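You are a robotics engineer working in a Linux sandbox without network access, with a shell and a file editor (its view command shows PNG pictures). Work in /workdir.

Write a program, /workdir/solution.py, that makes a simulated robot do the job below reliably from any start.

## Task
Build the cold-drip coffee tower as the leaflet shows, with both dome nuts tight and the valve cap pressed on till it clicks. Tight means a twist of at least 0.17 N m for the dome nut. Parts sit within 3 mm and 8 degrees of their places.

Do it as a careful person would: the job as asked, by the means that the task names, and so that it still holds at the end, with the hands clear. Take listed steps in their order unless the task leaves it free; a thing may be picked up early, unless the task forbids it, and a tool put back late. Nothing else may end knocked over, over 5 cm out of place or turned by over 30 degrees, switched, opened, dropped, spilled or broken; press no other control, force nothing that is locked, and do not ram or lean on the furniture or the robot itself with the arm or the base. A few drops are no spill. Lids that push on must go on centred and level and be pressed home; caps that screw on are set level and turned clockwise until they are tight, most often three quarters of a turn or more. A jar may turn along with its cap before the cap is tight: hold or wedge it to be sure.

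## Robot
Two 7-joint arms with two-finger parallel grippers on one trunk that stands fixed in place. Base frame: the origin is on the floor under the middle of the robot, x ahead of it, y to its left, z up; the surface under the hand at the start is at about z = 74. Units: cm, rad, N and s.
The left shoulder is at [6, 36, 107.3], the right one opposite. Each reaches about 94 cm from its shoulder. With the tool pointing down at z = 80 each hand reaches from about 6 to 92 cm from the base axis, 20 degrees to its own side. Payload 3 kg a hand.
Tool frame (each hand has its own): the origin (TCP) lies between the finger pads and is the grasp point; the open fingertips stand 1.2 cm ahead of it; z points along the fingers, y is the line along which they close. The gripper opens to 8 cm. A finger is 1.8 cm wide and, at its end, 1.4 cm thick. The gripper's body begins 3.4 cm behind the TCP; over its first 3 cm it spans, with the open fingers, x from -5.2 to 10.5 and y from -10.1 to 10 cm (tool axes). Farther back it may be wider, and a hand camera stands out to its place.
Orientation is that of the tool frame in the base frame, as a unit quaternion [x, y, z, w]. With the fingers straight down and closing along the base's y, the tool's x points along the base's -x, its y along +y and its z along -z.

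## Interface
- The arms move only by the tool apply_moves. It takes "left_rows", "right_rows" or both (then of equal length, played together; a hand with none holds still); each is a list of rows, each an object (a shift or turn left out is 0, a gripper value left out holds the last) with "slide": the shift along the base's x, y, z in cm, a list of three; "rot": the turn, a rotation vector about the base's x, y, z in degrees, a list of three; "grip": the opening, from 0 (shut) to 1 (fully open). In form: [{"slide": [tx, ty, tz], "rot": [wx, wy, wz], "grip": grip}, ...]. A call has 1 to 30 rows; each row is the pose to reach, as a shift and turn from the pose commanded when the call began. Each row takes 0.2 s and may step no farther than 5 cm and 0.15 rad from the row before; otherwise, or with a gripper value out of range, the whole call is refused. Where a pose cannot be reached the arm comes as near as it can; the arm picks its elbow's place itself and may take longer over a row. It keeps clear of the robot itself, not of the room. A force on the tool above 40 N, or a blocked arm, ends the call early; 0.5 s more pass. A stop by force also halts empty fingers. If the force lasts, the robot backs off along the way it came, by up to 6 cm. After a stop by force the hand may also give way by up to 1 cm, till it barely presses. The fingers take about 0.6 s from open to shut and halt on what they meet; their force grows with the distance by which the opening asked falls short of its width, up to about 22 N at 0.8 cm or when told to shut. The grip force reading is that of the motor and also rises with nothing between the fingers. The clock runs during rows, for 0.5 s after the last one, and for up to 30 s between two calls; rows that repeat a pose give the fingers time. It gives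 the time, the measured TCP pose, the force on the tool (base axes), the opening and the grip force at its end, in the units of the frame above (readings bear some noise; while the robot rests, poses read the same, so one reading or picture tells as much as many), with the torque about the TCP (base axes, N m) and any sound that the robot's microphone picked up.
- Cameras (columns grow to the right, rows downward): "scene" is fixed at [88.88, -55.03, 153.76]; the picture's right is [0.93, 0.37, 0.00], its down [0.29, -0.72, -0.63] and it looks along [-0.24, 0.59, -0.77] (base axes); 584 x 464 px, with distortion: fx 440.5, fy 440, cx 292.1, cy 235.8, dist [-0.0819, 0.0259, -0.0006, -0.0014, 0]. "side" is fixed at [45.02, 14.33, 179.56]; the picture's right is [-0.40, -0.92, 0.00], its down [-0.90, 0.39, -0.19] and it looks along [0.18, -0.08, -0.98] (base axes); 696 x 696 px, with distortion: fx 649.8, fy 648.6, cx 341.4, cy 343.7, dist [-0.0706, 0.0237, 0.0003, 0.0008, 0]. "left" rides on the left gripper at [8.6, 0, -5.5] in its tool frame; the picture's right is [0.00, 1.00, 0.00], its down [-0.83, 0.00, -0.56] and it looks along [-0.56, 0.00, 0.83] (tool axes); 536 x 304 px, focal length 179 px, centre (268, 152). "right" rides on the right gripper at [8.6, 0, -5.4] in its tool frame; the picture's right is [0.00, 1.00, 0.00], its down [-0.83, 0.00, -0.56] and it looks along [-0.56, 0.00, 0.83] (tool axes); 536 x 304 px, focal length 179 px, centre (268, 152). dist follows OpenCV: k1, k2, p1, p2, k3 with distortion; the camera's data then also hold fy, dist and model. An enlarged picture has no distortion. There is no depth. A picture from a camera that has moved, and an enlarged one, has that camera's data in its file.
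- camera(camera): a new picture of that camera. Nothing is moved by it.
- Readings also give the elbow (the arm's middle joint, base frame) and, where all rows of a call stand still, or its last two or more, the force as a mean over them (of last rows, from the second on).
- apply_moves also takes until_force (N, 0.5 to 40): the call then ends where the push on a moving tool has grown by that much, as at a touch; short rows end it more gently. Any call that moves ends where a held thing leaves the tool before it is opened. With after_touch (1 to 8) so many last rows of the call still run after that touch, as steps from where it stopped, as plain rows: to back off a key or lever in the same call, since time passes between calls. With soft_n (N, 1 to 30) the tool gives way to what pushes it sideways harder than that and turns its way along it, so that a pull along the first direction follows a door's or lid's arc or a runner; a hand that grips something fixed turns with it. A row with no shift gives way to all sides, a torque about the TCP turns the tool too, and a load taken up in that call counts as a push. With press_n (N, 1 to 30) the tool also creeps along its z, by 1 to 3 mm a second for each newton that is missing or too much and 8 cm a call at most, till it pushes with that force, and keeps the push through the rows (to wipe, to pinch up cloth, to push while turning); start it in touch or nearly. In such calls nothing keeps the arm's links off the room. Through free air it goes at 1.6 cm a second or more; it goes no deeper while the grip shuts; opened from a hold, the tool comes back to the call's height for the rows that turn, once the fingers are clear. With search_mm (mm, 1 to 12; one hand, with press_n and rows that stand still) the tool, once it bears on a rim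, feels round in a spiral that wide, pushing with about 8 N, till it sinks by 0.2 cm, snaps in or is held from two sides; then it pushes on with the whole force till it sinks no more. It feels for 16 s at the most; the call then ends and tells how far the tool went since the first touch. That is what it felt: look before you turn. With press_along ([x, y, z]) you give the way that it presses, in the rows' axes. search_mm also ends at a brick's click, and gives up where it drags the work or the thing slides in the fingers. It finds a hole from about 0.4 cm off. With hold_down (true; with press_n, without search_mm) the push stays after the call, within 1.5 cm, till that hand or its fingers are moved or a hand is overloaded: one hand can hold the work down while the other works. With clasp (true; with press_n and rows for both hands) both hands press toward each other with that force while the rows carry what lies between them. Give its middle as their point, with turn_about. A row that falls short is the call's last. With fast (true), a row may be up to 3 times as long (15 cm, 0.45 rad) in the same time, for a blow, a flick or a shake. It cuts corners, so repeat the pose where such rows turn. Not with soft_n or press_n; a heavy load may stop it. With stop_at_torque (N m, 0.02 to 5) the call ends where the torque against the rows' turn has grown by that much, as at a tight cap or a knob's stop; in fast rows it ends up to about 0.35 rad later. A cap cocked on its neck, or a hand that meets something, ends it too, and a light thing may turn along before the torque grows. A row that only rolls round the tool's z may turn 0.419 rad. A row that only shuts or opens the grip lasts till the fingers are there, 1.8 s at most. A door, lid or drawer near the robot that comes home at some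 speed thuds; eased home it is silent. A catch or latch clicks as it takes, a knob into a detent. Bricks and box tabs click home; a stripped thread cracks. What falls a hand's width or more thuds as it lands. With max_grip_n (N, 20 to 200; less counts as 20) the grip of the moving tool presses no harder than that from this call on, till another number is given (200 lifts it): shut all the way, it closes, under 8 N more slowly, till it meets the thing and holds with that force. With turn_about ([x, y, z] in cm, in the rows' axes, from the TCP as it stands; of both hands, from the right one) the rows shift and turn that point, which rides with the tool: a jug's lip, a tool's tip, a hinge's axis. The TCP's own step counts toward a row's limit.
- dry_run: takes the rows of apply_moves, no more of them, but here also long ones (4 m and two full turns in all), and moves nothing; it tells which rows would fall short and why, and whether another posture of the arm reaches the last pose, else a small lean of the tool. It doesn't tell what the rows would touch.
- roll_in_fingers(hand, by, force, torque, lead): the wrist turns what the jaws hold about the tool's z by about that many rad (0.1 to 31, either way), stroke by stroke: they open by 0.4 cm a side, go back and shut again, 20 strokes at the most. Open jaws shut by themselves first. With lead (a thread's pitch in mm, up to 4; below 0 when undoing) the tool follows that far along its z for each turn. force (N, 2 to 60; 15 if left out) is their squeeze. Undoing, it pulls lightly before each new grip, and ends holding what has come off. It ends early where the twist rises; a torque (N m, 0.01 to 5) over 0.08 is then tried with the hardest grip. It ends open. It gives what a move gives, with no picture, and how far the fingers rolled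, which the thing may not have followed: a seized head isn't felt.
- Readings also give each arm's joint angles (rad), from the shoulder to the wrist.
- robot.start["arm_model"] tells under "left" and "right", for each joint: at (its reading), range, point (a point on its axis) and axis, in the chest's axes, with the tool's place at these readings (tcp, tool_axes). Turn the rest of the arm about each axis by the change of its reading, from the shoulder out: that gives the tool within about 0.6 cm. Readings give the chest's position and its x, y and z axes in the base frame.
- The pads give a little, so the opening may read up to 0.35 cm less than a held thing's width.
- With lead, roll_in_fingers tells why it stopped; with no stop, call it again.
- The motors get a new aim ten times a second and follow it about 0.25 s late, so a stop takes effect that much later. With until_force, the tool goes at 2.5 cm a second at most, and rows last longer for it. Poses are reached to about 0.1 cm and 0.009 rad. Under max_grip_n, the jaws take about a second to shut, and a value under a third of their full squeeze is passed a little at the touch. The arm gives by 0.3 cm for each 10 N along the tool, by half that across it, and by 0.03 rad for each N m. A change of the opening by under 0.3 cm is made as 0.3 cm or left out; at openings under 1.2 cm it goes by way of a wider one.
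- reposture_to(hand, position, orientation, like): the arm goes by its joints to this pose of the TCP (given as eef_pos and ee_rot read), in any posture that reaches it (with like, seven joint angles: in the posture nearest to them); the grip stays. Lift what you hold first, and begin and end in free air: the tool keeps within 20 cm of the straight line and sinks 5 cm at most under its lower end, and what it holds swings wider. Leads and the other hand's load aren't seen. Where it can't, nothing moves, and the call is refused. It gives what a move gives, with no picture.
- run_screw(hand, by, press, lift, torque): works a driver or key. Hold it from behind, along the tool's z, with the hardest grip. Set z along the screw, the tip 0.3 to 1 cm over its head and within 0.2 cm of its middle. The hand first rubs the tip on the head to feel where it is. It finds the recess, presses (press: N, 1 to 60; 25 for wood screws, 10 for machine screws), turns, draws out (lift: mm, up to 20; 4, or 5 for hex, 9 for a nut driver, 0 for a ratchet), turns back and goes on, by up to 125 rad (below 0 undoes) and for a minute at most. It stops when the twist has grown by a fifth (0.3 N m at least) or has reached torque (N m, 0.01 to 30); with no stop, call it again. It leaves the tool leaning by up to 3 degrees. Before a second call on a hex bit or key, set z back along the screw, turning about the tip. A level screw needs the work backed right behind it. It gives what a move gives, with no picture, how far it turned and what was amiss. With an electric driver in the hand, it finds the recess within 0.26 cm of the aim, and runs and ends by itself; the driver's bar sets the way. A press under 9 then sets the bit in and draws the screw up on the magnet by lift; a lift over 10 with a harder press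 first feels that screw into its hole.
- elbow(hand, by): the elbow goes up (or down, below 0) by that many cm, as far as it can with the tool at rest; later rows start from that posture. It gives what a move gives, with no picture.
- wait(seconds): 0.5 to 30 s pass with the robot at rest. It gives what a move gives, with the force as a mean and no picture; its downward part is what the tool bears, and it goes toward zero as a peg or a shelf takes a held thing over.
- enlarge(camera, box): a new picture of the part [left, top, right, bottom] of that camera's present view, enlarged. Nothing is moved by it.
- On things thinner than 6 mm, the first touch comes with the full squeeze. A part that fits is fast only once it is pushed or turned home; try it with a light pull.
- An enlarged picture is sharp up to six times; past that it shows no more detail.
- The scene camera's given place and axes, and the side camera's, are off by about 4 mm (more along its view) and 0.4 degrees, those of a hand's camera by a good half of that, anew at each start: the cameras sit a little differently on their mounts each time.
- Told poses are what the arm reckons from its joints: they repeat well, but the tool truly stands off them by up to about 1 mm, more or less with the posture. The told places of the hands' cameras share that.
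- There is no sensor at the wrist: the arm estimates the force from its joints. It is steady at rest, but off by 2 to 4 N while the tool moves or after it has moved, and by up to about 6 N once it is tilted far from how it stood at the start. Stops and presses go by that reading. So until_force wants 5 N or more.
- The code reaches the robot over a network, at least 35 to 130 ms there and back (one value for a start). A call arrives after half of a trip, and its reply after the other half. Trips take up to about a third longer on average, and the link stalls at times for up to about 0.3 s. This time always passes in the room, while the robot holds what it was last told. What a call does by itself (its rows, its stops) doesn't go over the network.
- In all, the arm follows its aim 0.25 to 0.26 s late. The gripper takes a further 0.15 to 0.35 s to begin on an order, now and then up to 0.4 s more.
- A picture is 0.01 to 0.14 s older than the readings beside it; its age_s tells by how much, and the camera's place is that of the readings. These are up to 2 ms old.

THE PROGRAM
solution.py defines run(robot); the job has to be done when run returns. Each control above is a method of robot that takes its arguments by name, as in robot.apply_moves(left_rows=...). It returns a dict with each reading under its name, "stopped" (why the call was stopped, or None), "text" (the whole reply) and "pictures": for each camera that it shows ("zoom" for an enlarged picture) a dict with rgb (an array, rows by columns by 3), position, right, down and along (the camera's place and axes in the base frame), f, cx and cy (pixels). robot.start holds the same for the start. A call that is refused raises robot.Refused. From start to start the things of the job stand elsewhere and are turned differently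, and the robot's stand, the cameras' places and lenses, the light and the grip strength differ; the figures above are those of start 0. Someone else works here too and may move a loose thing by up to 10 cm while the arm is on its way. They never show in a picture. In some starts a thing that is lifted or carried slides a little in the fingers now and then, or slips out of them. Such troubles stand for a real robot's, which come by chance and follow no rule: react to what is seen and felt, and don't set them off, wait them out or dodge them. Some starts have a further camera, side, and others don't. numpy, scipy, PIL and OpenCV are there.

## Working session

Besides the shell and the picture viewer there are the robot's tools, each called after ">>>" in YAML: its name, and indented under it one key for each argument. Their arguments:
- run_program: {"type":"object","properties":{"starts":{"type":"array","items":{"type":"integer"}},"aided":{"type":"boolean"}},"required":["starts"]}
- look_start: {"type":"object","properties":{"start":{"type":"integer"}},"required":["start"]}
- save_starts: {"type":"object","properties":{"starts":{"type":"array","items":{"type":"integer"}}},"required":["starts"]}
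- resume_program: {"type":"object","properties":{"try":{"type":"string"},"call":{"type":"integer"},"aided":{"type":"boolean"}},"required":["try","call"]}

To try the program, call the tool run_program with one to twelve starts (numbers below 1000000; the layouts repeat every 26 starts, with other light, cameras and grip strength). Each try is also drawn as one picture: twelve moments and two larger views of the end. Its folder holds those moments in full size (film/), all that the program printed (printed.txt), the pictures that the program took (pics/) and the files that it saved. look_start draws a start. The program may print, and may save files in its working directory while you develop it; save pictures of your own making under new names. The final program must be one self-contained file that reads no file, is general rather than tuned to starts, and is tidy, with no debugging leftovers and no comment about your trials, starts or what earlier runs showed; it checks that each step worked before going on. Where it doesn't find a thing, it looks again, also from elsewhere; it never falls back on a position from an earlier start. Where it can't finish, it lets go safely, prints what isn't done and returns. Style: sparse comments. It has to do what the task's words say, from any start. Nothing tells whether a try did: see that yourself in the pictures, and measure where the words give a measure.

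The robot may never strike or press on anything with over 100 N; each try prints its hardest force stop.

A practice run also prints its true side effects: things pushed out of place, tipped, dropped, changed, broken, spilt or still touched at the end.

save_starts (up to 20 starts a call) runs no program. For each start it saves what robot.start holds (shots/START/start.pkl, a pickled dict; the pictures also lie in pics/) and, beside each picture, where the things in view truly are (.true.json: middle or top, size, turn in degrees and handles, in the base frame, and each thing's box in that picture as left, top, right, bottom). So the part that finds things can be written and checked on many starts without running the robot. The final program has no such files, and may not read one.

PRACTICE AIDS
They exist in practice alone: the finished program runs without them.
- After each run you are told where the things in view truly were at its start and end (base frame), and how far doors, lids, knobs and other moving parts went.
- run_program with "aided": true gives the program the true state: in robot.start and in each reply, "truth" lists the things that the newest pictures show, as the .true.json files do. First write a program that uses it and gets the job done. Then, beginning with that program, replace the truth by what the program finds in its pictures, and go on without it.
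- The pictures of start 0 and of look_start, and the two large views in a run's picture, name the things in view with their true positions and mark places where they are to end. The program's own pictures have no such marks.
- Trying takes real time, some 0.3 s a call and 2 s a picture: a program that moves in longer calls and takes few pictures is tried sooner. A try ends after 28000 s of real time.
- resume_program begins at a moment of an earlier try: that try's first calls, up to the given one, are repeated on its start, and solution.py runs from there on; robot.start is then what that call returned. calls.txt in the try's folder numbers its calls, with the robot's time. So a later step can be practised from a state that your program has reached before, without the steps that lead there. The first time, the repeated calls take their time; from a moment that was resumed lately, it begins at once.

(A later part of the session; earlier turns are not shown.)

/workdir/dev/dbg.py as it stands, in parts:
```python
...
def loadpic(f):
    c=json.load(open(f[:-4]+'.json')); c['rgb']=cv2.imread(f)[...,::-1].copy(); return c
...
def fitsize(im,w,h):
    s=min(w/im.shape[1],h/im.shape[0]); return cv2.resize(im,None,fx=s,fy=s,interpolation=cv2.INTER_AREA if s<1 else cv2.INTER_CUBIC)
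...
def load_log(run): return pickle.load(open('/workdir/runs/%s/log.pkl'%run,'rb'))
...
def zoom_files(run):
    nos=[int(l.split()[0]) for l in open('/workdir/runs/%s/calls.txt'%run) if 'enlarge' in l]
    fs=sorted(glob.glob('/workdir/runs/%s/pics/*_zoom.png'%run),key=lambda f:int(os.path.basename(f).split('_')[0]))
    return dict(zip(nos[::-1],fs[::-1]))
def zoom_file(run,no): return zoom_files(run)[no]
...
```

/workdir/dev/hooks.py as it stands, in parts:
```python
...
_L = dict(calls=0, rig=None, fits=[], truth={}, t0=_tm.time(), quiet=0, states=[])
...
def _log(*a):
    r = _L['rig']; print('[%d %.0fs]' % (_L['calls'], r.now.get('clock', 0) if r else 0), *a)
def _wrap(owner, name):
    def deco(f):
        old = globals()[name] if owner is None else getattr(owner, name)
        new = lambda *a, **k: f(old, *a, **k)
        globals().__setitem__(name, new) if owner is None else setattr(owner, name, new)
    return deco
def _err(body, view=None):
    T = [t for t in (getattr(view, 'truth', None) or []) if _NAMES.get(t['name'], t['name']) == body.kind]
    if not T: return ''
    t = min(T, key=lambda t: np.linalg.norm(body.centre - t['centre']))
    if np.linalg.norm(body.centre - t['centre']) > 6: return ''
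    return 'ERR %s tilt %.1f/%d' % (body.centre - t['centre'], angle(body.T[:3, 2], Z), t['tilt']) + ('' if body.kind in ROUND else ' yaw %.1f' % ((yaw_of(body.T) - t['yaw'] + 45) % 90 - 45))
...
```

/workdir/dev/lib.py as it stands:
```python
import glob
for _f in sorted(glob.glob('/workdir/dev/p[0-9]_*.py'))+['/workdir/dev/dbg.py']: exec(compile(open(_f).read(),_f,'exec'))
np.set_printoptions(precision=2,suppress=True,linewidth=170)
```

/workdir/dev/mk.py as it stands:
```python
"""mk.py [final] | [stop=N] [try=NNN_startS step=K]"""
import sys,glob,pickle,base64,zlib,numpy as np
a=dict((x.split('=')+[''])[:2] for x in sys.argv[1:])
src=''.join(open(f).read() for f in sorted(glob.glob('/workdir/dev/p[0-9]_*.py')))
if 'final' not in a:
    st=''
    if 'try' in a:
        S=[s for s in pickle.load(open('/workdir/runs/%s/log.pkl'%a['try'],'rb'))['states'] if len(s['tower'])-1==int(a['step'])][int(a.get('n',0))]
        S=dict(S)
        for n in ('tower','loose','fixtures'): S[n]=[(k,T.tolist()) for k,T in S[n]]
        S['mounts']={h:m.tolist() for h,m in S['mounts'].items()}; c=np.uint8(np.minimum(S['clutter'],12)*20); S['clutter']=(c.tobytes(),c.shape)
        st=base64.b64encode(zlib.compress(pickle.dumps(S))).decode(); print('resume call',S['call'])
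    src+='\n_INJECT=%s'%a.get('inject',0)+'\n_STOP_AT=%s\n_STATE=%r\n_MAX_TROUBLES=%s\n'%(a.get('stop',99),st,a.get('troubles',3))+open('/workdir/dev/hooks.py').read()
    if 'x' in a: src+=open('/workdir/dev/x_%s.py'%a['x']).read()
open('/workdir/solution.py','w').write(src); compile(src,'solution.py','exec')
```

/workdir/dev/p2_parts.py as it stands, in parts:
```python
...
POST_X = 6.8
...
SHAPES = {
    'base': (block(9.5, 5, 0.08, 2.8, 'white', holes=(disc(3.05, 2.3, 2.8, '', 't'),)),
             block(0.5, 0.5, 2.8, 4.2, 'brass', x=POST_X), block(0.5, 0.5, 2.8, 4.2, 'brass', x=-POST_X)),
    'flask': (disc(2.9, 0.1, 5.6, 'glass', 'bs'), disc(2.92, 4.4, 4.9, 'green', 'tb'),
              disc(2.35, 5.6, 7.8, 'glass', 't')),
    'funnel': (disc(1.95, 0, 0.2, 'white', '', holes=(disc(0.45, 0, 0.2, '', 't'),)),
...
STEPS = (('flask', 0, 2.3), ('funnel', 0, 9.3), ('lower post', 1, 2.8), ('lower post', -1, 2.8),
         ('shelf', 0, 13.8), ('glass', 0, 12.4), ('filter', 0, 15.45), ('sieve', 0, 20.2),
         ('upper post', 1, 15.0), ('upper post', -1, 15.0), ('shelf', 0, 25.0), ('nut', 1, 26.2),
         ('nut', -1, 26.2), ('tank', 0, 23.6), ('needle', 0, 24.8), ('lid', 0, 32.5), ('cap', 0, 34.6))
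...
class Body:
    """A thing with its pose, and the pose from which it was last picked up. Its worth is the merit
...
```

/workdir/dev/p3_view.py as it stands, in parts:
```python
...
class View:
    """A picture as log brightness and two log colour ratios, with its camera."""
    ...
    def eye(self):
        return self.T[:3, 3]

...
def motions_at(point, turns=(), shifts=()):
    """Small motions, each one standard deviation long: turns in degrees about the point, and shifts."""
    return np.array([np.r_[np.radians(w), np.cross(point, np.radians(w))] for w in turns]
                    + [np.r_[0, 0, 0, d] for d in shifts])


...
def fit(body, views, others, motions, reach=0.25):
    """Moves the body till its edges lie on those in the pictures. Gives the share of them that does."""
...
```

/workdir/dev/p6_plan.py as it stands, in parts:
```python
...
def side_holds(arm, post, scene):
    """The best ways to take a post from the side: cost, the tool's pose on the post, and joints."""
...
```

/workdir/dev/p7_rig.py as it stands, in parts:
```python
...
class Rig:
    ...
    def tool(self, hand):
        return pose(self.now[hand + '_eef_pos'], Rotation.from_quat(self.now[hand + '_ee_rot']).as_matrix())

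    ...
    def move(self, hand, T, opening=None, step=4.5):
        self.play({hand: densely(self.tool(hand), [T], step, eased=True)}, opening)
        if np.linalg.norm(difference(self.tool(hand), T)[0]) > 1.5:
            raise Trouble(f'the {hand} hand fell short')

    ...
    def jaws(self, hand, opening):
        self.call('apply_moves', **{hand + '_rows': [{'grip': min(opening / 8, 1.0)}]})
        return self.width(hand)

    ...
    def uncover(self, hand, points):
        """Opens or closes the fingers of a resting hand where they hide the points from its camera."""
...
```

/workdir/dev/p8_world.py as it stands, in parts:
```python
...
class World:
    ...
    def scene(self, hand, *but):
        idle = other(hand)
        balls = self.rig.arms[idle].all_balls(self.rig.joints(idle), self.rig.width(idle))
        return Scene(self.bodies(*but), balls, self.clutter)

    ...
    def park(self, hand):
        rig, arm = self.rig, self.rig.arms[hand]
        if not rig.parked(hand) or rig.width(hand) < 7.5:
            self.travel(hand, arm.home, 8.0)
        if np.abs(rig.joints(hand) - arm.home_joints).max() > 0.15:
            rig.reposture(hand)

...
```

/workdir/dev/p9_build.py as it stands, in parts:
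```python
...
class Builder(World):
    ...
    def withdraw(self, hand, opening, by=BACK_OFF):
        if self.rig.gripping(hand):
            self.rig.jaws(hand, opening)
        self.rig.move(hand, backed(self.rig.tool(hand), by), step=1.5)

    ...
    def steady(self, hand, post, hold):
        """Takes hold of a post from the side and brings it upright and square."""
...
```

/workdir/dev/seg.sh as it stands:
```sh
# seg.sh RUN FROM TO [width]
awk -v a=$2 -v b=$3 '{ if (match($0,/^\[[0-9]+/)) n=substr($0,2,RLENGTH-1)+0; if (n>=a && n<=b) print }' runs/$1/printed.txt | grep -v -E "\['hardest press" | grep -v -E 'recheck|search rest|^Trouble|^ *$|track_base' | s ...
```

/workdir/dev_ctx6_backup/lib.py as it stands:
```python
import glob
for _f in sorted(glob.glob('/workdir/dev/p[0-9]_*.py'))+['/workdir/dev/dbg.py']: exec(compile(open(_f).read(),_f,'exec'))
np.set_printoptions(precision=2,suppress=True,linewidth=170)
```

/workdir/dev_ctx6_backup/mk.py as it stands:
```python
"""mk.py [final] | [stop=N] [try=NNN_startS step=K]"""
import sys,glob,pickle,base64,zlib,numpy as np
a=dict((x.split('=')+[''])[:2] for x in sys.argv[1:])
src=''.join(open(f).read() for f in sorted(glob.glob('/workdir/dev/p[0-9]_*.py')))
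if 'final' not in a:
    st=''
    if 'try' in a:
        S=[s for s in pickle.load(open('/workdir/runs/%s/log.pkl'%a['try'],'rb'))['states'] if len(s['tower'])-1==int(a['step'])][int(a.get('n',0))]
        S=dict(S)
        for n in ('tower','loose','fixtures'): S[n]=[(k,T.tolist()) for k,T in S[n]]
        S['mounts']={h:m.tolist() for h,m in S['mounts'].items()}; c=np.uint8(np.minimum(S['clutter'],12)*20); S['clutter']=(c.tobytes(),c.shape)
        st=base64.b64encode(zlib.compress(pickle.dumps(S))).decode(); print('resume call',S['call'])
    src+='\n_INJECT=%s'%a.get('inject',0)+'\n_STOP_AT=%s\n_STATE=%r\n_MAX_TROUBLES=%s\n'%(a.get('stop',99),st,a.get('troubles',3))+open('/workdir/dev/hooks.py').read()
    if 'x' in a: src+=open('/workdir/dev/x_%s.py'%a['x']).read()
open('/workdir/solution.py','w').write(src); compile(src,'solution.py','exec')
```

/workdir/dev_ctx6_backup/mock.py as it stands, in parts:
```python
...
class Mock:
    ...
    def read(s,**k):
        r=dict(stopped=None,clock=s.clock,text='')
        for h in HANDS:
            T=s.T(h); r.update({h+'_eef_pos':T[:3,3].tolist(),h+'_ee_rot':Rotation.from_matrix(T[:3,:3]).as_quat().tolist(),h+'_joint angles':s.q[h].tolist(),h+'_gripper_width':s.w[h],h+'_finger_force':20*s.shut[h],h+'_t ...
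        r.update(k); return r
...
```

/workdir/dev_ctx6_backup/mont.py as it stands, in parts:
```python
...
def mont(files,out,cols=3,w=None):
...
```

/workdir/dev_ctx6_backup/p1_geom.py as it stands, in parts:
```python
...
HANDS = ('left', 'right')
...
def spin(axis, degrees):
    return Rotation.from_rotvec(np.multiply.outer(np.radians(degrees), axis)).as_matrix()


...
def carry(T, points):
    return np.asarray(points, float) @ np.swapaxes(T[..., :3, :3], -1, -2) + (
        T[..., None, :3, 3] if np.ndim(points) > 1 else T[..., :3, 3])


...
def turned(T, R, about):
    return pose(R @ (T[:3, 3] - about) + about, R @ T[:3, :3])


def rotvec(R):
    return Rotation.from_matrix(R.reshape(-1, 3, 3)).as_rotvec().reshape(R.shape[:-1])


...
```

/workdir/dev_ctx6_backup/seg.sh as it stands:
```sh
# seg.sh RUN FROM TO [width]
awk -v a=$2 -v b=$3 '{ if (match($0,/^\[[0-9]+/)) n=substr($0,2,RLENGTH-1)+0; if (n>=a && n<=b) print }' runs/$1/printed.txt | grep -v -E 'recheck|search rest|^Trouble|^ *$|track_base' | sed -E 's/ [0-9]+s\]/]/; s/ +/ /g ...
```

```bash
cd /workdir && export OMP_NUM_THREADS=1 OPENBLAS_NUM_THREADS=1 && cat dev/mock.py | cut -c1-220; cat dev/all.sh
```

```text
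"""kinematic mock: whole executive without vision"""
exec(open('/workdir/dev/lib.py').read())
import traceback
VERB='-v' in sys.argv
class Mock:
    class Refused(Exception): pass
    def __init__(s,D):
        s.start=dict(D['start']); s.A={h:Arm(s.start,h) for h in HANDS}; s.q={h:np.array(s.start[h+'_joint angles']) for h in HANDS}; s.w={h:8. for h in HANDS}; s.clock=0; s.b=None; s.notes=[]; s.turned=0; s.shut=dict(le
        s.start.update(s.read())
    def T(s,h): return s.A[h].chain(s.q[h][None])[0][0]
    def read(s,**k):
        r=dict(stopped=None,clock=s.clock,text='')
        for h in HANDS:
            T=s.T(h); r.update({h+'_eef_pos':T[:3,3].tolist(),h+'_ee_rot':Rotation.from_matrix(T[:3,:3]).as_quat().tolist(),h+'_joint angles':s.q[h].tolist(),h+'_gripper_width':s.w[h],h+'_finger_force':20*s.shut[h],h+'_t
        r.update(k); return r
    def camera(s,camera):
        T=s.T(camera); R=T[:3,:3]
        return dict(pictures={camera:dict(rgb=np.zeros((304,536,3)),position=carry(T,CAMERA_AT),right=R@Y,down=R@np.cross(CAMERA_AXIS,Y),along=R@CAMERA_AXIS,f=179.3,cx=268.,cy=152.)})
    def enlarge(s,camera,box): return dict(pictures=dict(zoom=dict(s.camera(camera)['pictures'][camera],rgb=np.zeros((4,4,3)))))
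    def wait(s,seconds): s.clock+=seconds; return s.read()
    def reposture_to(s,hand,position,orientation,like): s.q[hand]=np.array(like); s.clock+=3; s.notes.append('R'); return s.read()
    def apply_moves(s,left_rows=None,right_rows=None,**o):
        for h,rows in(('left',left_rows),('right',right_rows)):
            if not rows: continue
            assert len(rows)<=30
            T0=last=s.T(h)
            for i,r in enumerate(rows):
                T=pose(T0[:3,3]+r.get('slide',0),Rotation.from_rotvec(r.get('rot',[0,0,0]),degrees=True).as_matrix()@T0[:3,:3]); d,w=difference(last,T); last=T
                assert np.linalg.norm(d)<=5 and np.linalg.norm(w)<=.15,(d,w)
                s.q[h]=s.A[h].follow(T[None],s.q[h][None],4)[0]
                if 'grip' in r:
                    s.w[h]=r['grip']*8; s.shut[h]=r['grip']==0
                    if r['grip']==0: s.w[h]=s.expect(h)
                if 'stop_at_torque' in o:
                    s.turned+=np.degrees(np.linalg.norm(w)); s.turner=h
                    if s.turned>2340: return s.read(stopped='asked')
            e=np.linalg.norm(difference(s.T(h),T)[0])
            if e>.2: s.notes.append('short %.1f'%e)
            s.clock+=(.2*len(rows)+.6)/(2 if left_rows and right_rows else 1)
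        return s.read(heard='snap')
    def expect(s,h):
        p=s.T(h)[:3,3]
        if s.turned and h==s.turner and p[2]>100: return 2.45
        b=min(s.b.loose+s.b.tower,key=lambda b:b.distance(p)); return GRIPS[b.kind].width-.05
fit=lambda *a,**k:.6
refit=lambda *a,**k:.9
Rig.panorama=lambda self,hand:View(self.enlarge(hand,[0,0,1,1]))
Rig.look=lambda self,hand,p:View(self.enlarge(hand,[0,0,1,1]))
calibrate=lambda b,v,o:(np.eye(4),.6)
_feel=Rig.feel
def feel(self,hand,T,force,step=.3):
    k=sys._getframe(1).f_code.co_name
    return k=='insert' and force==8 and (_feel(self,hand,shifted(T,(self.robot.b.held[hand][0].kind!='filter')*.8*Z),force,step) or True) or _feel(self,hand,shifted(T,{'insert':0 if self.robot.b.held[hand][0].kind=='filt
Rig.feel=feel
def th(self,hand,views): self.held[hand][0].T=self.in_hands()[0].T
World.track_held=th
_pick=Builder.pick
def pick(self,part,way):
    self.rig.robot.turned=0
    if VERB or way.cost>7 or np.linalg.norm(way.end[:2,3]-self.tower[0].T[:2,3])>8 or part.kind=='nut': self.rig.robot.notes.append('%s %s%s'%(part.kind,describe(way,part),' STAGE' if np.linalg.norm(way.end[:2,3]-self.to
    _pick(self,part,way)
Builder.pick=pick
_ft=Builder.free_turn
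def ft(self,*a):
    r=_ft(self,*a); self.rig.robot.notes.append('t%d'%r); return r
Builder.free_turn=ft
LAST=['']
def init(self,*a): LAST[0]=a[0]+' '+'>'.join(f.name for f in traceback.extract_stack()[-6:-1])
Trouble.__init__=init
class Stop(BaseException): pass
_co=Builder.carry_on
def carry_on(self,n):
    try: _co(self,n)
    except Trouble: raise Stop(LAST[0])
    except Exception: raise Stop(traceback.format_exc()[-500:])
_route=Arm.route; ROUTES=[]
def route(self,*a):
    ROUTES.append((self,)+a); pickle.dump(ROUTES,open('/workdir/v/routes%d.pkl'%s,'wb')); return _route(self,*a)
if '-r' in sys.argv or os.environ.get('ROUTES'): Arm.route=route
Builder.carry_on=carry_on
export OMP_NUM_THREADS=1 OPENBLAS_NUM_THREADS=1; (python3 dev/$1.py 0 1 2 3 4 5 6 7 8 9 > v/o1.txt 2>&1 &  python3 dev/$1.py 10 11 12 13 14 15 16 17 18 19 > v/o2.txt 2>&1; wait); cat v/o1.txt v/o2.txt | head -c 12000
```

```bash
cd /workdir && export OMP_NUM_THREADS=1 OPENBLAS_NUM_THREADS=1 && time sh dev/all.sh t8 | cut -c1-260
```

```text
0 tower 17 sim 1059 real 23 nut r c6.2 lean 20/20 | t35 | t110 | nut l c3.2 lean 0/0 | t170 | t25
1 tower 17 sim 1058 real 23 glass l c7.6 lean 33/75 | nut r c6.6 lean 20/20 | t60 | t80 | nut r c6.7 lean 0/0 | t95 | t170
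2 tower 17 sim 1056 real 23 nut r c3.7 lean 0/0 | t80 | t170 | nut r c4.8 lean 0/0 | t170 | t70
3 tower 17 sim 1108 real 22 cap r c4.1 lean 10/10 STAGE | nut r c4.4 lean 10/9 | t115 | t50 | nut r c7.4 lean 10/9 | t170 | t80
4 tower 17 sim 1078 real 24 nut r c4.0 lean 0/0 | t105 | t45 | nut l c6.2 lean 20/20 | t125 | t105
5 tower 17 sim 1076 real 22 nut r c4.0 lean 0/0 | t45 | t105 | nut l c5.8 lean 10/10 | t170 | t45 | tank r c7.3 lean 45/45
6 tower 17 sim 1107 real 24 tank l c6.2 lean 14/50 STAGE | nut l c6.6 lean 10/10 | t85 | t100 | nut l c6.3 lean 20/20 | t80 | t105
7 tower 17 sim 1111 real 20 tank l c5.8 lean 30/30 STAGE | nut r c4.3 lean 0/0 | t40 | t115 | nut r c6.3 lean 0/0 | t95 | t170
8 tower 17 sim 1108 real 72 nut r c3.2 lean 0/0 | t145 | t170 | nut r c9.2 lean 10/10 | t75 | t70
9 tower 17 sim 1043 real 19 nut r c3.7 lean 0/0 | t105 | t45 | nut l c3.3 lean 0/0 | t170 | t30
10 tower 17 sim 1058 real 24 nut l c3.2 lean 0/0 | t105 | t170 | nut l c3.3 lean 0/0 | t130 | t170
11 tower 17 sim 1029 real 24 nut r c5.7 lean 10/9 | t65 | t105 | nut l c3.3 lean 0/0 | t170 | t150
12 tower 17 sim 1140 real 22 sieve l c3.1 lean 10/10 STAGE | tank l c8.6 lean 14/50 STAGE | nut r c4.3 lean 0/0 | t40 | t110 | nut l c3.4 lean 0/0 | t170 | t65
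13 tower 17 sim 1094 real 20 cap r c2.3 lean 0/0 STAGE | nut r c3.8 lean 0/0 | t105 | t45 | nut l c5.2 lean 10/10 | t75 | t70
14 tower 17 sim 1079 real 20 cap r c3.6 lean 10/10 STAGE | nut r c3.6 lean 0/0 | t115 | t35 | nut l c5.5 lean 10/10 | t80 | t65
15 tower 17 sim 1105 real 20 nut r c3.8 lean 0/0 | t170 | t125 | nut r c6.3 lean 0/0 | t110 | t170
16 tower 17 sim 1213 real 29 glass l c7.3 lean 13/51 STAGE | nut l c6.8 lean 0/0 | t170 | t85 | nut l c4.0 lean 10/10 | t170 | t75
17 tower 17 sim 1171 real 26 shelf r c5.7 lean 1/0 STAGE | tank l c8.1 lean 33/33 STAGE | nut l c6.2 lean 0/0 | t170 | t85 | nut l c5.3 lean 10/10 | t50 | t125
18 tower 17 sim 1096 real 21 cap r c2.7 lean 10/10 STAGE | nut r c3.6 lean 0/0 | t115 | t35 | nut r c6.3 lean 0/0 | t110 | t170
19 tower 17 sim 1147 real 24 glass l c5.4 lean 0/35 STAGE | lid l c7.9 lean 30/30 STAGE | cap r c8.9 lean 45/24 STAGE | nut r c4.7 lean 10/10 | t55 | t120 | nut r c6.4 lean 0/0 | t105 | t170
real	4m34.210s
user	8m20.818s
sys	0m0.473s
```

```bash
cd /workdir
grep -n "keep_upright\|has_caught\|uncover" dev/p[0-9]_*.py | cut -c1-120
cat > dev/x_lean.py <<'E'

@_wrap(Builder, 'lean_of')
def _(old, self, frame):
    n = len(self.tower) - 1
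    if n in (11, 13, 14, 15, 17) and ('lean', n) not in _L:
        _L['lean', n] = 1; posts = [b for b in self.tower if b.kind == 'upper post']
        _, hand, post, hold = min(((c, h, p, hold) for h, p in product(HANDS, posts) for c, hold, _ in side_holds(self.rig.arms[h], p, self.scene(h))), key=lambda w: w[0])
        self.steady(hand, post, hold); base, side = self.tower[0].T, 1 if n % 2 else -1
        lean = turned(np.eye(4), spin(base[:3, 0], 5.5 * side), carry(base, (0, -side, 2.8)))
        self.rig.move(hand, lean @ self.rig.tool(hand), step=.3); self.rig.jaws(hand, 3.6); self.withdraw(hand, 3.6); self.park(hand); _log('TIPPED', side)
    return old(self, frame)
E
cat >> dev/hooks.py <<'E'
@_wrap(Builder, 'lean_of')
def _(old, self, frame):
    n = len(_L['fits']); r = old(self, frame); k = sum(b.kind in ('shelf', 'upper post') for b in frame); F = _L['fits'][n:]
    s = np.reshape([f['share'] for f in F], (-1, k)).mean(1); del _L['fits'][n:]
    _log('  lean', 'LEANS' if r is not None else 'no', s[:3], _err([b for b in frame if b.kind == 'shelf'][-1], type('V', (), dict(truth=F[0]['truth'])))); return r
E
python3 dev/mk.py try=025_start54 step=11 x=lean troubles=4
```

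```text
dev/p7_rig.py:110:    def uncover(self, hand, points):
dev/p7_rig.py:123:            self.uncover(idle, points)
dev/p9_build.py:287:    def keep_upright(self):
dev/p9_build.py:345:    def has_caught(self, part):
dev/p9_build.py:458:            elif self.has_caught(part):
dev/p9_build.py:471:        self.keep_upright()
dev/p9_build.py:476:            self.keep_upright()
resume call 471
```

>>> resume_program:
  try: "025_start54"
  call: 471
  aided: true

```text
start 54: the program ran to its end; ended at 1744 s after 820 calls; force stops 0; side effects: dt lid is still touched; dt shelf0 is still touched; picture: runs/026_start54/film.png
truly, at the start (base frame, cm): tower base middle [68.0, -3.4, 76.1], turned 8.0 degrees; lower post middle [74.7, -19.5, 81.8], turned -97.0 degrees; upper post middle [73.5, -28.6, 81.1], turned -97.0 degrees; tower shelf middle [48.9, -28.2, 76.0], turned -76.0 degrees; lower post middle [74.1, -24.1, 81.8], turned -97.0 degrees; upper post middle [72.9, -33.2, 81.1], turned -97.0 degrees; tower shelf middle [59.5, -27.3, 76.0], turned -82.0 degrees; coffee flask middle [59.0, 21.9, 77.9], turned -152.0 degrees; flask funnel middle [56.7, 9.0, 74.8], turned -153.0 degrees; brew glass middle [71.0, 36.0, 78.2], turned -16.0 degrees; water tank middle [44.1, 16.3, 78.8], turned 52.0 degrees; filter disc middle [42.5, -13.3, 76.2], turned -153.0 degrees; drip sieve middle [49.9, 26.3, 74.7], turned 80.0 degrees; valve needle middle [72.3, -37.8, 79.8], turned -97.0 degrees; tank lid middle [46.2, 0.4, 74.8], turned -66.0 degrees; dome nut middle [53.4, -13.0, 74.9], turned 112.0 degrees
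truly, at the end (base frame, cm): tower base middle [68.0, -3.4, 76.1], turned 8.0 degrees; lower post middle [75.0, -3.1, 83.7], turned -172.0 degrees; upper post middle [62.0, -6.3, 95.1], turned -82.0 degrees; tower shelf middle [68.7, -5.9, 99.6], turned 8.0 degrees; lower post middle [61.6, -5.0, 83.7], turned 8.0 degrees; upper post middle [75.4, -4.4, 95.1], turned 7.0 degrees; tower shelf middle [68.5, -4.6, 88.5], turned 8.0 degrees; coffee flask middle [67.9, -3.4, 80.2], turned -175.0 degrees; flask funnel middle [67.9, -3.4, 84.1], turned -160.0 degrees; brew glass middle [68.5, -4.8, 90.7], turned -54.0 degrees; water tank middle [68.7, -6.3, 102.4], turned 15.0 degrees; filter disc middle [68.5, -5.0, 91.8], turned -131.0 degrees; drip sieve middle [68.6, -5.4, 95.0], turned 70.0 degrees; valve needle middle [69.1, -6.9, 104.1], turned -68.0 degrees; tank lid middle [49.4, 0.1, 87.5], turned -51.0 degrees; dome nut middle [75.4, -5.1, 101.1], turned 87.0 degrees
                                                                                                                                                                                                                                                                                                                                                                                                                                                                                                                                                                                                                                                                                                                                                                                                                                                                                                                                                                                                                                                                                                                                                                                                                                                                                                                                                                                                                                                               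                                                                                                                                                                                                                                                                                                                                                                                                                                                                                                                                                                                                                                                                                                                                                                                                                                                                                                                                                                                                                                                                                                
[1291 1744s] END tower 15 real 1915
```

```bash
cd /workdir && grep -E "TIPPED|  lean|TROUBLE|BUG|STEP|ARM|track upper|Error" runs/026_start54/printed.txt | sed -E 's/ +/ /g' | cut -c1-190 | head -60
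```

```text
[481 604s] track upper post v2 share 0.77 moved [ 0.03 0.08 -0. ] turn [-0.08 0. -0.01] ERR [ 0.13 -0.16 -0.08] tilt 0.1/0 yaw -0.2
[496 628s] TIPPED 1
[498 628s] lean no [0.3 0.34 0.71] ERR [ 0.05 -0.25 -0.08] tilt 0.2/0 yaw -0.5
[498 628s] STEP 11 nut real 333
[501 638s] track upper post v2 share 0.76 moved [-0.13 0.04 -0. ] turn [-0.04 -0.12 -0.94] ERR [ 0.04 -0.19 -0.08] tilt 0.3/0 yaw -0.4
[525 668s] track upper post v2 share 0.56 moved [-0. 0.12 -0. ] turn [-0.38 -0.02 0.23] ERR [ 0.02 -0.07 -0.08] tilt 0.4/0 yaw 0.7
[527 669s] track upper post v1 share 0.56 moved [-0. 0.02 -0. ] turn [-0.06 0.09 -0.13] ERR [ 0.02 -0.05 -0.08] tilt 0.4/0 yaw 0.6
[610 898s] lean no [0.36 0.35 0.72] ERR [ 0.07 -0.17 -0.08] tilt 0.2/0 yaw 0.5
[610 898s] STEP 12 nut real 877
[613 903s] track upper post v2 share 0.80 moved [-0.04 0.04 -0. ] turn [-0.43 -0.02 0.26] ERR [-0. -0.02 -0.08] tilt 0.4/0 yaw -0.3
[635 930s] track upper post v2 share 0.53 moved [-0.04 -0.03 -0. ] turn [ 0.13 -0.09 0.14] ERR [ 0.05 -0.03 -0.08] tilt 0.2/0 yaw 0.7
[638 931s] track upper post v2 share 0.58 moved [-0.06 0.01 -0. ] turn [-0.12 -0.08 -0.04] ERR [-0. -0.03 -0.08] tilt 0.2/0 yaw 0.6
[726 1160s] track upper post v2 share 0.80 moved [ 0.01 -0.15 -0. ] turn [ 0.17 -0.13 -1.38] ERR [ 0.05 -0. -0.08] tilt 0.3/0 yaw -0.7
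[738 1182s] TIPPED 1
[740 1182s] lean no [0.33 0.37 0.73] ERR [-0.01 -0.18 -0.08] tilt 0.2/0 yaw -0.4
[740 1182s] STEP 13 tank real 1382
[779 1234s] track upper post v2 share 0.79 moved [-0.01 0.05 -0. ] turn [-0.12 -0.1 -0.89] ERR [ 0.1 -0.05 -0.08] tilt 0.2/0 yaw -0.4
[791 1256s] TIPPED -1
[793 1256s] lean no [0.33 0.34 0.71] ERR [ 0.02 -0.17 -0.08] tilt 0.1/0 yaw -0.0
[793 1256s] STEP 14 needle real 1429
[836 1311s] track upper post v2 share 0.82 moved [-0. 0.01 -0. ] turn [-0.09 -0.12 -0.96] ERR [ 0.08 -0.12 -0.08] tilt 0.2/0 yaw -0.5
[849 1334s] TIPPED 1
[851 1334s] lean no [0.61 0.29 0.6 ] ERR [-0.2 1. -0.08] tilt 0.1/3 yaw -0.0
[851 1334s] STEP 15 lid real 1485
[912 1395s] TROUBLE ('the lid does not go into its seat',) run>build>carry_on>do_step>set_on>insert
[979 1447s] lean no [0.62 0.35 0.69] ERR [ 0.05 1.07 -0.08] tilt 0.1/3 yaw 0.1
[979 1447s] STEP 15 lid real 1601
[1042 1517s] TROUBLE ('the lid does not go into its seat',) run>build>carry_on>do_step>set_on>insert
[1110 1566s] lean no [0.54 0.3 0.68] ERR [ 0.29 1.14 -0.08] tilt 0.1/3 yaw 0.1
[1110 1566s] STEP 15 lid real 1713
[1171 1626s] TROUBLE ('the lid does not go into its seat',) run>build>carry_on>do_step>set_on>insert
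[1239 1674s] lean no [0.55 0.29 0.66] ERR [ 0.29 1.14 -0.08] tilt 0.1/3 yaw 0.1
[1239 1674s] STEP 15 lid real 1838
[1289 1739s] TROUBLE ('the left hand fell short',) run>build>carry_on>do_step>set_on>insert>move
[1291 1744s] ARM left (-1.4401452864083653, 'nut') [3.]
[1291 1744s] TROUBLE ('stopped in row 14 (left hand): the arm was blocked (hand on something outside); the commanded pose is now the measured one',) run>build>carry_on>let_go>put_down>travel
 if _L['troubles'] > _MAX_TROUBLES: raise _Stop('too many troubles')
```

```bash
cd /workdir
sh dev/seg.sh 026_start54 836 915 170 | head -c 5000; echo ....; sh dev/seg.sh 026_start54 1239 1291 170 | tail -22
```

```text
[836] track upper post v2 share 0.82 moved [-0. 0.01 -0. ] turn [-0.09 -0.12 -0.96] ERR [0.08 -0.12 -0.08] tilt 0.2/0 yaw -0.5
[840] feel 10 met False left [-0.02 -0.03 -0.04] F [1.5,0.0,3.4]
[849] TIPPED 1
[851] lean no [0.61 0.29 0.6 ] ERR [-0.2 1. -0.08] tilt 0.1/3 yaw -0.0
[851] STEP 15 lid real 1485
[851] pick lid [46.17 0.44 74.8 ] tilt 0 right cost 0.9 lean 0/0 hold [0. 0. 1.95] to [68.04 -3.51 106.42]
[855] refit lid v2 merit 1.30 share 0.54 moved [0.13 -0.02 0. ] ERR [0.1 0.02 0. ] tilt 0.0/0
[859] feel 10 met False left [0.03 0.05 -0.01] F [0.8,-1.1,0.0]
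[866] held lid shares [([41],41,8)] slid(tool) [-0.01 0. 0. ] swung [0.01 1.21 0. ] w 5.29 v2 ERR [0.08 0.14 -0.02] tilt 1.2/0
[871] held lid shares [([42],42,8)] slid(tool) [0.02 0. 0.08] swung [-0.17 -1.01 -0. ] w 5.29 v2 ERR [0.08 0.01 -0. ] tilt 1.1/1
[871] track needle v2 share 0.38 moved [0.13 0.17 -0. ] turn [-1. 0.95 -0. ] ERR [-0.18 1.94 -0.09] tilt 2.4/10
[871] track tank v2 share 0.24 moved [-0.06 0.06 0. ] turn [0.88 0.04 0. ] ERR [-0.22 1.34 -0.08] tilt 0.3/3
[874] held lid shares [([45],45,8)] slid(tool) [-0.06 -0. -0.1 ] swung [-0.13 -0.06 -0. ] w 5.29 v2 ERR [0.11 -0.03 -0.12] tilt 0.1/0
[874] track needle v2 share 0.39 moved [0.02 -0.05 -0. ] turn [0.17 0.14 0. ] ERR [-0.16 1.9 -0.09] tilt 2.5/10
[874] track tank v2 share 0.23 moved [0.03 -0.08 0. ] turn [1.01 0.27 0. ] ERR [-0.13 1.21 -0.08] tilt 0.0/3
[878] feel 7 met True left [0.02 -0.02 0.99] F [-1.5,-0.5,1.6]
[881] held lid shares [([41],41,8)] slid(tool) [0.01 0. 0.06] swung [-0.13 0.06 -0. ] w 5.29 v2 ERR [0.13 0.02 -0.06] tilt 0.2/0
[881] track needle v2 share 0.39 moved [-0.01 -0.03 -0. ] turn [0.13 0.07 0. ] ERR [-0.17 1.76 -0.09] tilt 2.6/10
[881] track tank v2 share 0.23 moved [-0.07 0.05 0. ] turn [0.47 0.08 0. ] ERR [-0.23 1.33 -0.08] tilt 0.5/3
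[885] feel 7 met True left [-0.01 0.01 0.97] F [-1.6,-0.5,0.4]
[888] held lid shares [([48],48,8)] slid(tool) [-0.03 -0. -0.04] swung [-0.13 0.09 -0. ] w 5.29 v2 ERR [0.14 0.02 -0.06] tilt 0.8/1
[888] track needle v2 share 0.40 moved [0. 0. -0.] turn [-0.03 0.21 0. ] ERR [-0.17 1.77 -0.09] tilt 2.8/10
[888] track tank v2 share 0.25 moved [-0.02 -0.06 0. ] turn [1.22 0.15 0. ] ERR [-0.17 1.23 -0.08] tilt 0.3/3
[892] feel 7 met True left [-0.05 -0.02 0.98] F [-0.4,-0.1,0.7]
[895] held lid shares [([43],43,8)] slid(tool) [0.01 0. 0.04] swung [-0.09 -0.02 -0. ] w 5.29 v2 ERR [0.06 -0.02 -0.04] tilt 0.2/1
[895] track needle v2 share 0.45 moved [0.05 -0.38 -0.02] turn [8.1 -3.05 67.13] ERR [-0.12 1.39 -0.11] tilt 6.6/10
[895] track tank v2 share 0.24 moved [-0.05 -0.07 0. ] turn [1. 0.01 -0. ] ERR [-0.21 1.21 -0.08] tilt 0.3/3
[899] feel 7 met True left [-0.01 0.01 0.96] F [-0.3,-0.8,1.0]
[902] held lid shares [([43],43,8)] slid(tool) [0.01 -0. -0.04] swung [-0.05 0.1 -0. ] w 5.29 v2 ERR [0.14 0.04 -0.03] tilt 0.2/1
[902] track needle v2 share 0.46 moved [0.01 -0.02 -0. ] turn [0.15 0.08 -0. ] ERR [-0.11 1.37 -0.11] tilt 6.8/10
[902] track tank v2 share 0.26 moved [-0.03 0. 0. ] turn [0.69 0.01 -0. ] ERR [-0.18 1.28 -0.08] tilt 0.4/3
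[904] feel 7 met True left [0.04 0.01 1. ] F [0.1,-1.0,1.9]
[907] held lid shares [([44],44,8)] slid(tool) [-0.02 -0. -0. ] swung [-0.05 -0.11 -0. ] w 5.29 v2 ERR [0.11 -0.04 -0. ] tilt 0.3/0
[907] track needle v2 share 0.46 moved [-0.01 -0.01 -0. ] turn [0.18 -0.16 0. ] ERR [-0.12 1.36 -0.11] tilt 6.9/10
[907] track tank v2 share 0.25 moved [-0.05 -0.01 0. ] turn [0.7 0.02 -0. ] ERR [-0.23 1.27 -0.08] tilt 0.5/3
[911] feel 7 met True left [-0.02 -0. 1.03] F [-0.4,-2.4,1.4]
[912] TROUBLE ('the lid does not go into its seat',) run>build>carry_on>do_step>set_on>insert
....
[1289] TROUBLE ('the left hand fell short',) run>build>carry_on>do_step>set_on>insert>move
[1291] apply_moves ['the left wrist leant on something,up to 26 N','stopped in row 14 (left hand): the arm was blocked (hand on something outside); the commanded pose is 
[1291] ARM left (-1.4401452864083653,'nut') [3.]
[1291] TROUBLE ('stopped in row 14 (left hand): the arm was blocked (hand on something outside); the commanded pose is now the measured one',) run>build>carry_on>let_go>p
Traceback (most recent call last):
 File "solution.py",line 2205,in _
 try: old(robot)
 ~~~^^^^^^^
 File "solution.py",line 2055,in run
 Builder(robot).build()
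 ~~~~~~~~~~~~~~~~~~~~^^
 File "solution.py",line 2025,in build
 self.carry_on(failures[len(self.tower)])
 ~~~~~~~~~~~~~^^^^^^^^^^^^^^^^^^^^^^^^^^^
 File "solution.py",line 2074,in <lambda>
 new = lambda *a,**k: f(old,*a,**k)
 ~^^^^^^^^^^^^^^
 File "solution.py",line 2186,in _
 if _L['troubles'] > _MAX_TROUBLES: raise _Stop('too many troubles')
 ^^^^^^^^^^^^^^^^^^^^^^^^^^^^^^^^
<run_path>._Stop: too many troubles
[1291] END tower 15 real 1915
```

```bash
cd /workdir && export OMP_NUM_THREADS=1 OPENBLAS_NUM_THREADS=1 && sh dev/seg.sh 026_start54 1239 1290 190 | head -30; sed -n '/^128[0-9] /p;/^129[01] /p' runs/026_start54/calls.txt | tr '\n' ';'; head -3 runs/026_start54/calls.txt; cat > /tmp/a.py <<'E'
exec(open('/workdir/dev/lib.py').read())
run='026_start54'
ims=[fitsize(cv2.imread(zoom_file(run,n)),600,500) for n in sorted(zoom_files(run)) if n in (792,793,850,851,978,979)]
print(len(ims))
mont(ims,'v/a.png',3)
E
python3 /tmp/a.py | cut -c1-300
```

```text
[1239] lean no [0.55 0.29 0.66] ERR [0.29 1.14 -0.08] tilt 0.1/3 yaw 0.1
[1239] awkward []
[1239] STEP 15 lid real 1838
[1239] pick lid [46.15 0.19 74.8 ] tilt 0 left cost 2.0 lean 10/9 hold [0. 0. 1.95] to [68.43 -3.37 106.42]
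[1245] refit lid v2 merit 1.24 share 0.51 moved [-0.12 0.09 0. ] ERR [-0.06 0.08 0. ] tilt 0.0/0
[1248] feel 10 met False left [0.03 0.01 -0.02] F [1.8,-0.1,0.1]
[1255] held lid shares [([50],50,8)] slid(tool) [-0.04 -0. 0.13] swung [0.04 -0.79 0. ] w 5.62 v2 ERR [-0.01 0.07 -0.08] tilt 0.8/0
[1260] held lid shares [([51],51,8)] slid(tool) [0.06 -0. -0.06] swung [-0.09 0.53 -0. ] w 5.62 v2 ERR [-0.02 0.03 -0.05] tilt 0.4/1
[1260] track needle v2 share 0.20 moved [-0.07 0.01 0. ] turn [-0.13 -0.27 -0. ] ERR [-0.63 1.11 -0.13] tilt 8.4/10
[1260] track tank v2 share 0.41 moved [0.07 -0.03 0.01] turn [-1.39 0.1 -0. ] ERR [-0.05 1.04 -0.08] tilt 1.9/3
[1263] held lid shares [([52],52,8)] slid(tool) [0.03 -0. -0.05] swung [-0.07 0.08 -0. ] w 5.62 v2 ERR [-0.12 0.03 -0.04] tilt 0.1/0
[1263] track needle v2 share 0.22 moved [-0.05 -0.06 -0. ] turn [0.26 -0.33 -0. ] ERR [-0.61 1.03 -0.14] tilt 8.7/10
[1263] track tank v2 share 0.40 moved [0.04 0.01 0. ] turn [-0.32 0.05 -0. ] ERR [-0.01 1.06 -0.08] tilt 1.6/3
[1265] feel 7 met True left [0.01 -0.06 0.96] F [3.1,0.0,0.7]
[1268] held lid shares [([56],56,8)] slid(tool) [-0.01 -0. -0.07] swung [-0.11 -1.86 -0. ] w 5.62 v2 ERR [-0.11 0.11 -0.06] tilt 1.9/2
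[1268] track needle v2 share 0.25 moved [-0.03 -0.05 -0. ] turn [0.16 -0.28 -0. ] ERR [-0.59 1.05 -0.14] tilt 8.6/10
[1268] track tank v2 share 0.40 moved [0.04 0.02 0. ] turn [0.01 -0.05 0. ] ERR [0.04 1.07 -0.08] tilt 1.6/3
[1272] feel 7 met True left [-0.04 -0.09 1. ] F [1.3,0.2,0.0]
[1275] held lid shares [([50],56,8)] slid(tool) [0.01 0. 0.01] swung [-0.07 -3.42 0. ] w 5.62 v2 ERR [-0.08 0.04 0.03] tilt 3.1/3
[1275] track needle v2 share 0.22 moved [-0.03 -0.08 -0. ] turn [0.28 -0.17 -0. ] ERR [-0.59 1.01 -0.14] tilt 8.8/10
[1275] track tank v2 share 0.40 moved [0.01 0.01 -0. ] turn [0.01 0.05 0. ] ERR [0.04 1.08 -0.08] tilt 1.6/3
[1279] feel 7 met True left [0.02 -0.04 0.99] F [1.6,-0.7,1.2]
[1282] held lid shares [([56],56,8)] slid(tool) [0.01 0. 0.02] swung [-0.04 -0.31 -0. ] w 5.62 v2 ERR [-0.07 0.07 0.03] tilt 0.3/0
[1282] track needle v2 share 0.23 moved [-0.05 -0.08 -0. ] turn [0.24 -0.35 -0. ] ERR [-0.61 1.02 -0.14] tilt 8.7/10
[1282] track tank v2 share 0.41 moved [0.02 -0.03 0. ] turn [-0.06 -0.08 -0. ] ERR [0.06 1.05 -0.08] tilt 1.6/3
[1286] feel 7 met False left [-0.05 -0.01 0.04] F [2.1,1.3,2.4]
[1288] held lid shares [([25],25,8),([25],46,134)] slid(tool) [0.19 -0. 0.5 ] swung [0.04 -40.66 -0.02] w 5.33 v2 ERR [0.29 -0.17 -0.29] tilt 40.7/40
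[1289] apply_moves ['left hand out of reach,approached as far as the arm can: row 4 (row 4: the arm is stretched; short by 0.5 cm and 0.14 rad)']
[1289] TROUBLE ('the left hand fell short',) run>build>carry_on>do_step>set_on>insert>move
1280 1728.0 s apply_moves;1281 1728.0 s enlarge;1282 1728.0 s enlarge;1283 1729.6 s apply_moves;1284 1730.3 s apply_moves;1285 1731.1 s apply_moves;1286 1733.5 s apply_moves;1287 1733.5 s enlarge;1288 1733.6 s enlarge;1289 1739.0 s apply_moves;1290 1741.0 s apply_moves;1291 1744.2 s apply_moves;1 0.1 s camera
2 0.1 s camera
3 1.5 s apply_moves
6
```

View /workdir/v/a.png

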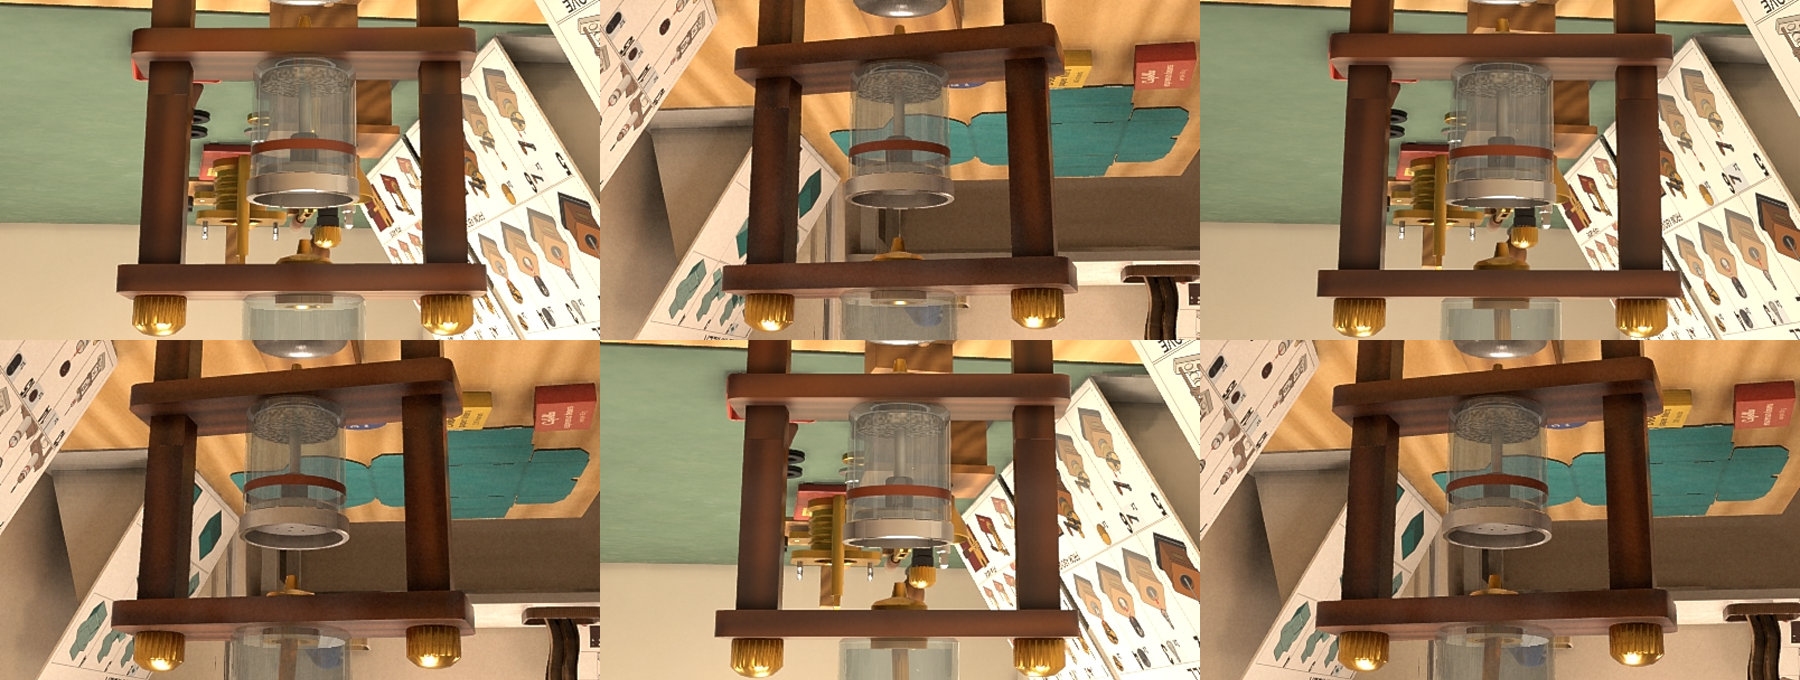

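```bash
cd /workdir && export OMP_NUM_THREADS=1 OPENBLAS_NUM_THREADS=1 && cat > /tmp/a.py <<'E'
exec(open('/workdir/dev/lib.py').read())
run='026_start54'; L=load_log(run)
for no in (497,609,739,792,850,978,1109,1238):
    S=min(L['states'],key=lambda s:abs(s['call']-no)); tower=[Body(k,T) for k,T in S['tower']]; base=tower[0]
    V=[View(loadpic(zoom_file(run,no+k)),np.array(S['mounts'][h])) for k,h in enumerate(HANDS)]
    solids=tuple(replace(s,x=s.x+side*POST_X,z0=s.z0+z,z1=s.z1+z,holes=()) for kind,side,z in STEPS[:len(tower)-1] if kind in('shelf','upper post','lower post') for s in SHAPES[kind][:1])
    out=[]
    for lean in (0,3,-3,6,-6):
        f=Body('frame',turned(base.T,spin(base.T[:3,0],lean),carry(base.T,2.8*Z)),solids)
        s=fit(f,V,[b for b in tower if b.kind in('sieve','nut','funnel')],motions_at(carry(base.T,2.8*Z),[2*base.T[:3,0],.5*Z],[.05*X,.05*Y,.03*Z]),.3)
        out.append('%.1f:%.2f'%(np.degrees(rotvec(base.T[:3,:3].T@f.T[:3,:3]))[0],s))
    print(no,out)
E
python3 /tmp/a.py | cut -c1-300
```

```text
497 ['-0.2:0.65', '-0.2:0.65', '-0.2:0.65', '4.2:0.31', '-6.0:0.20']
609 ['-0.4:0.60', '-0.4:0.61', '-0.4:0.61', '4.9:0.24', '-5.9:0.22']
739 ['-0.3:0.68', '-0.3:0.68', '-0.3:0.68', '4.2:0.26', '-6.1:0.22']
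792 ['-0.4:0.67', '-0.4:0.66', '-0.4:0.66', '4.6:0.23', '-6.1:0.22']
850 ['2.6:0.54', '2.6:0.55', '-3.4:0.22', '2.6:0.53', '-8.2:0.22']
978 ['2.5:0.62', '2.5:0.62', '-3.1:0.25', '2.6:0.58', '-7.8:0.20']
1109 ['2.5:0.58', '2.5:0.58', '-3.3:0.26', '3.9:0.45', '-8.5:0.27']
1238 ['2.5:0.56', '2.5:0.56', '-3.4:0.25', '3.9:0.45', '-8.5:0.26']
```

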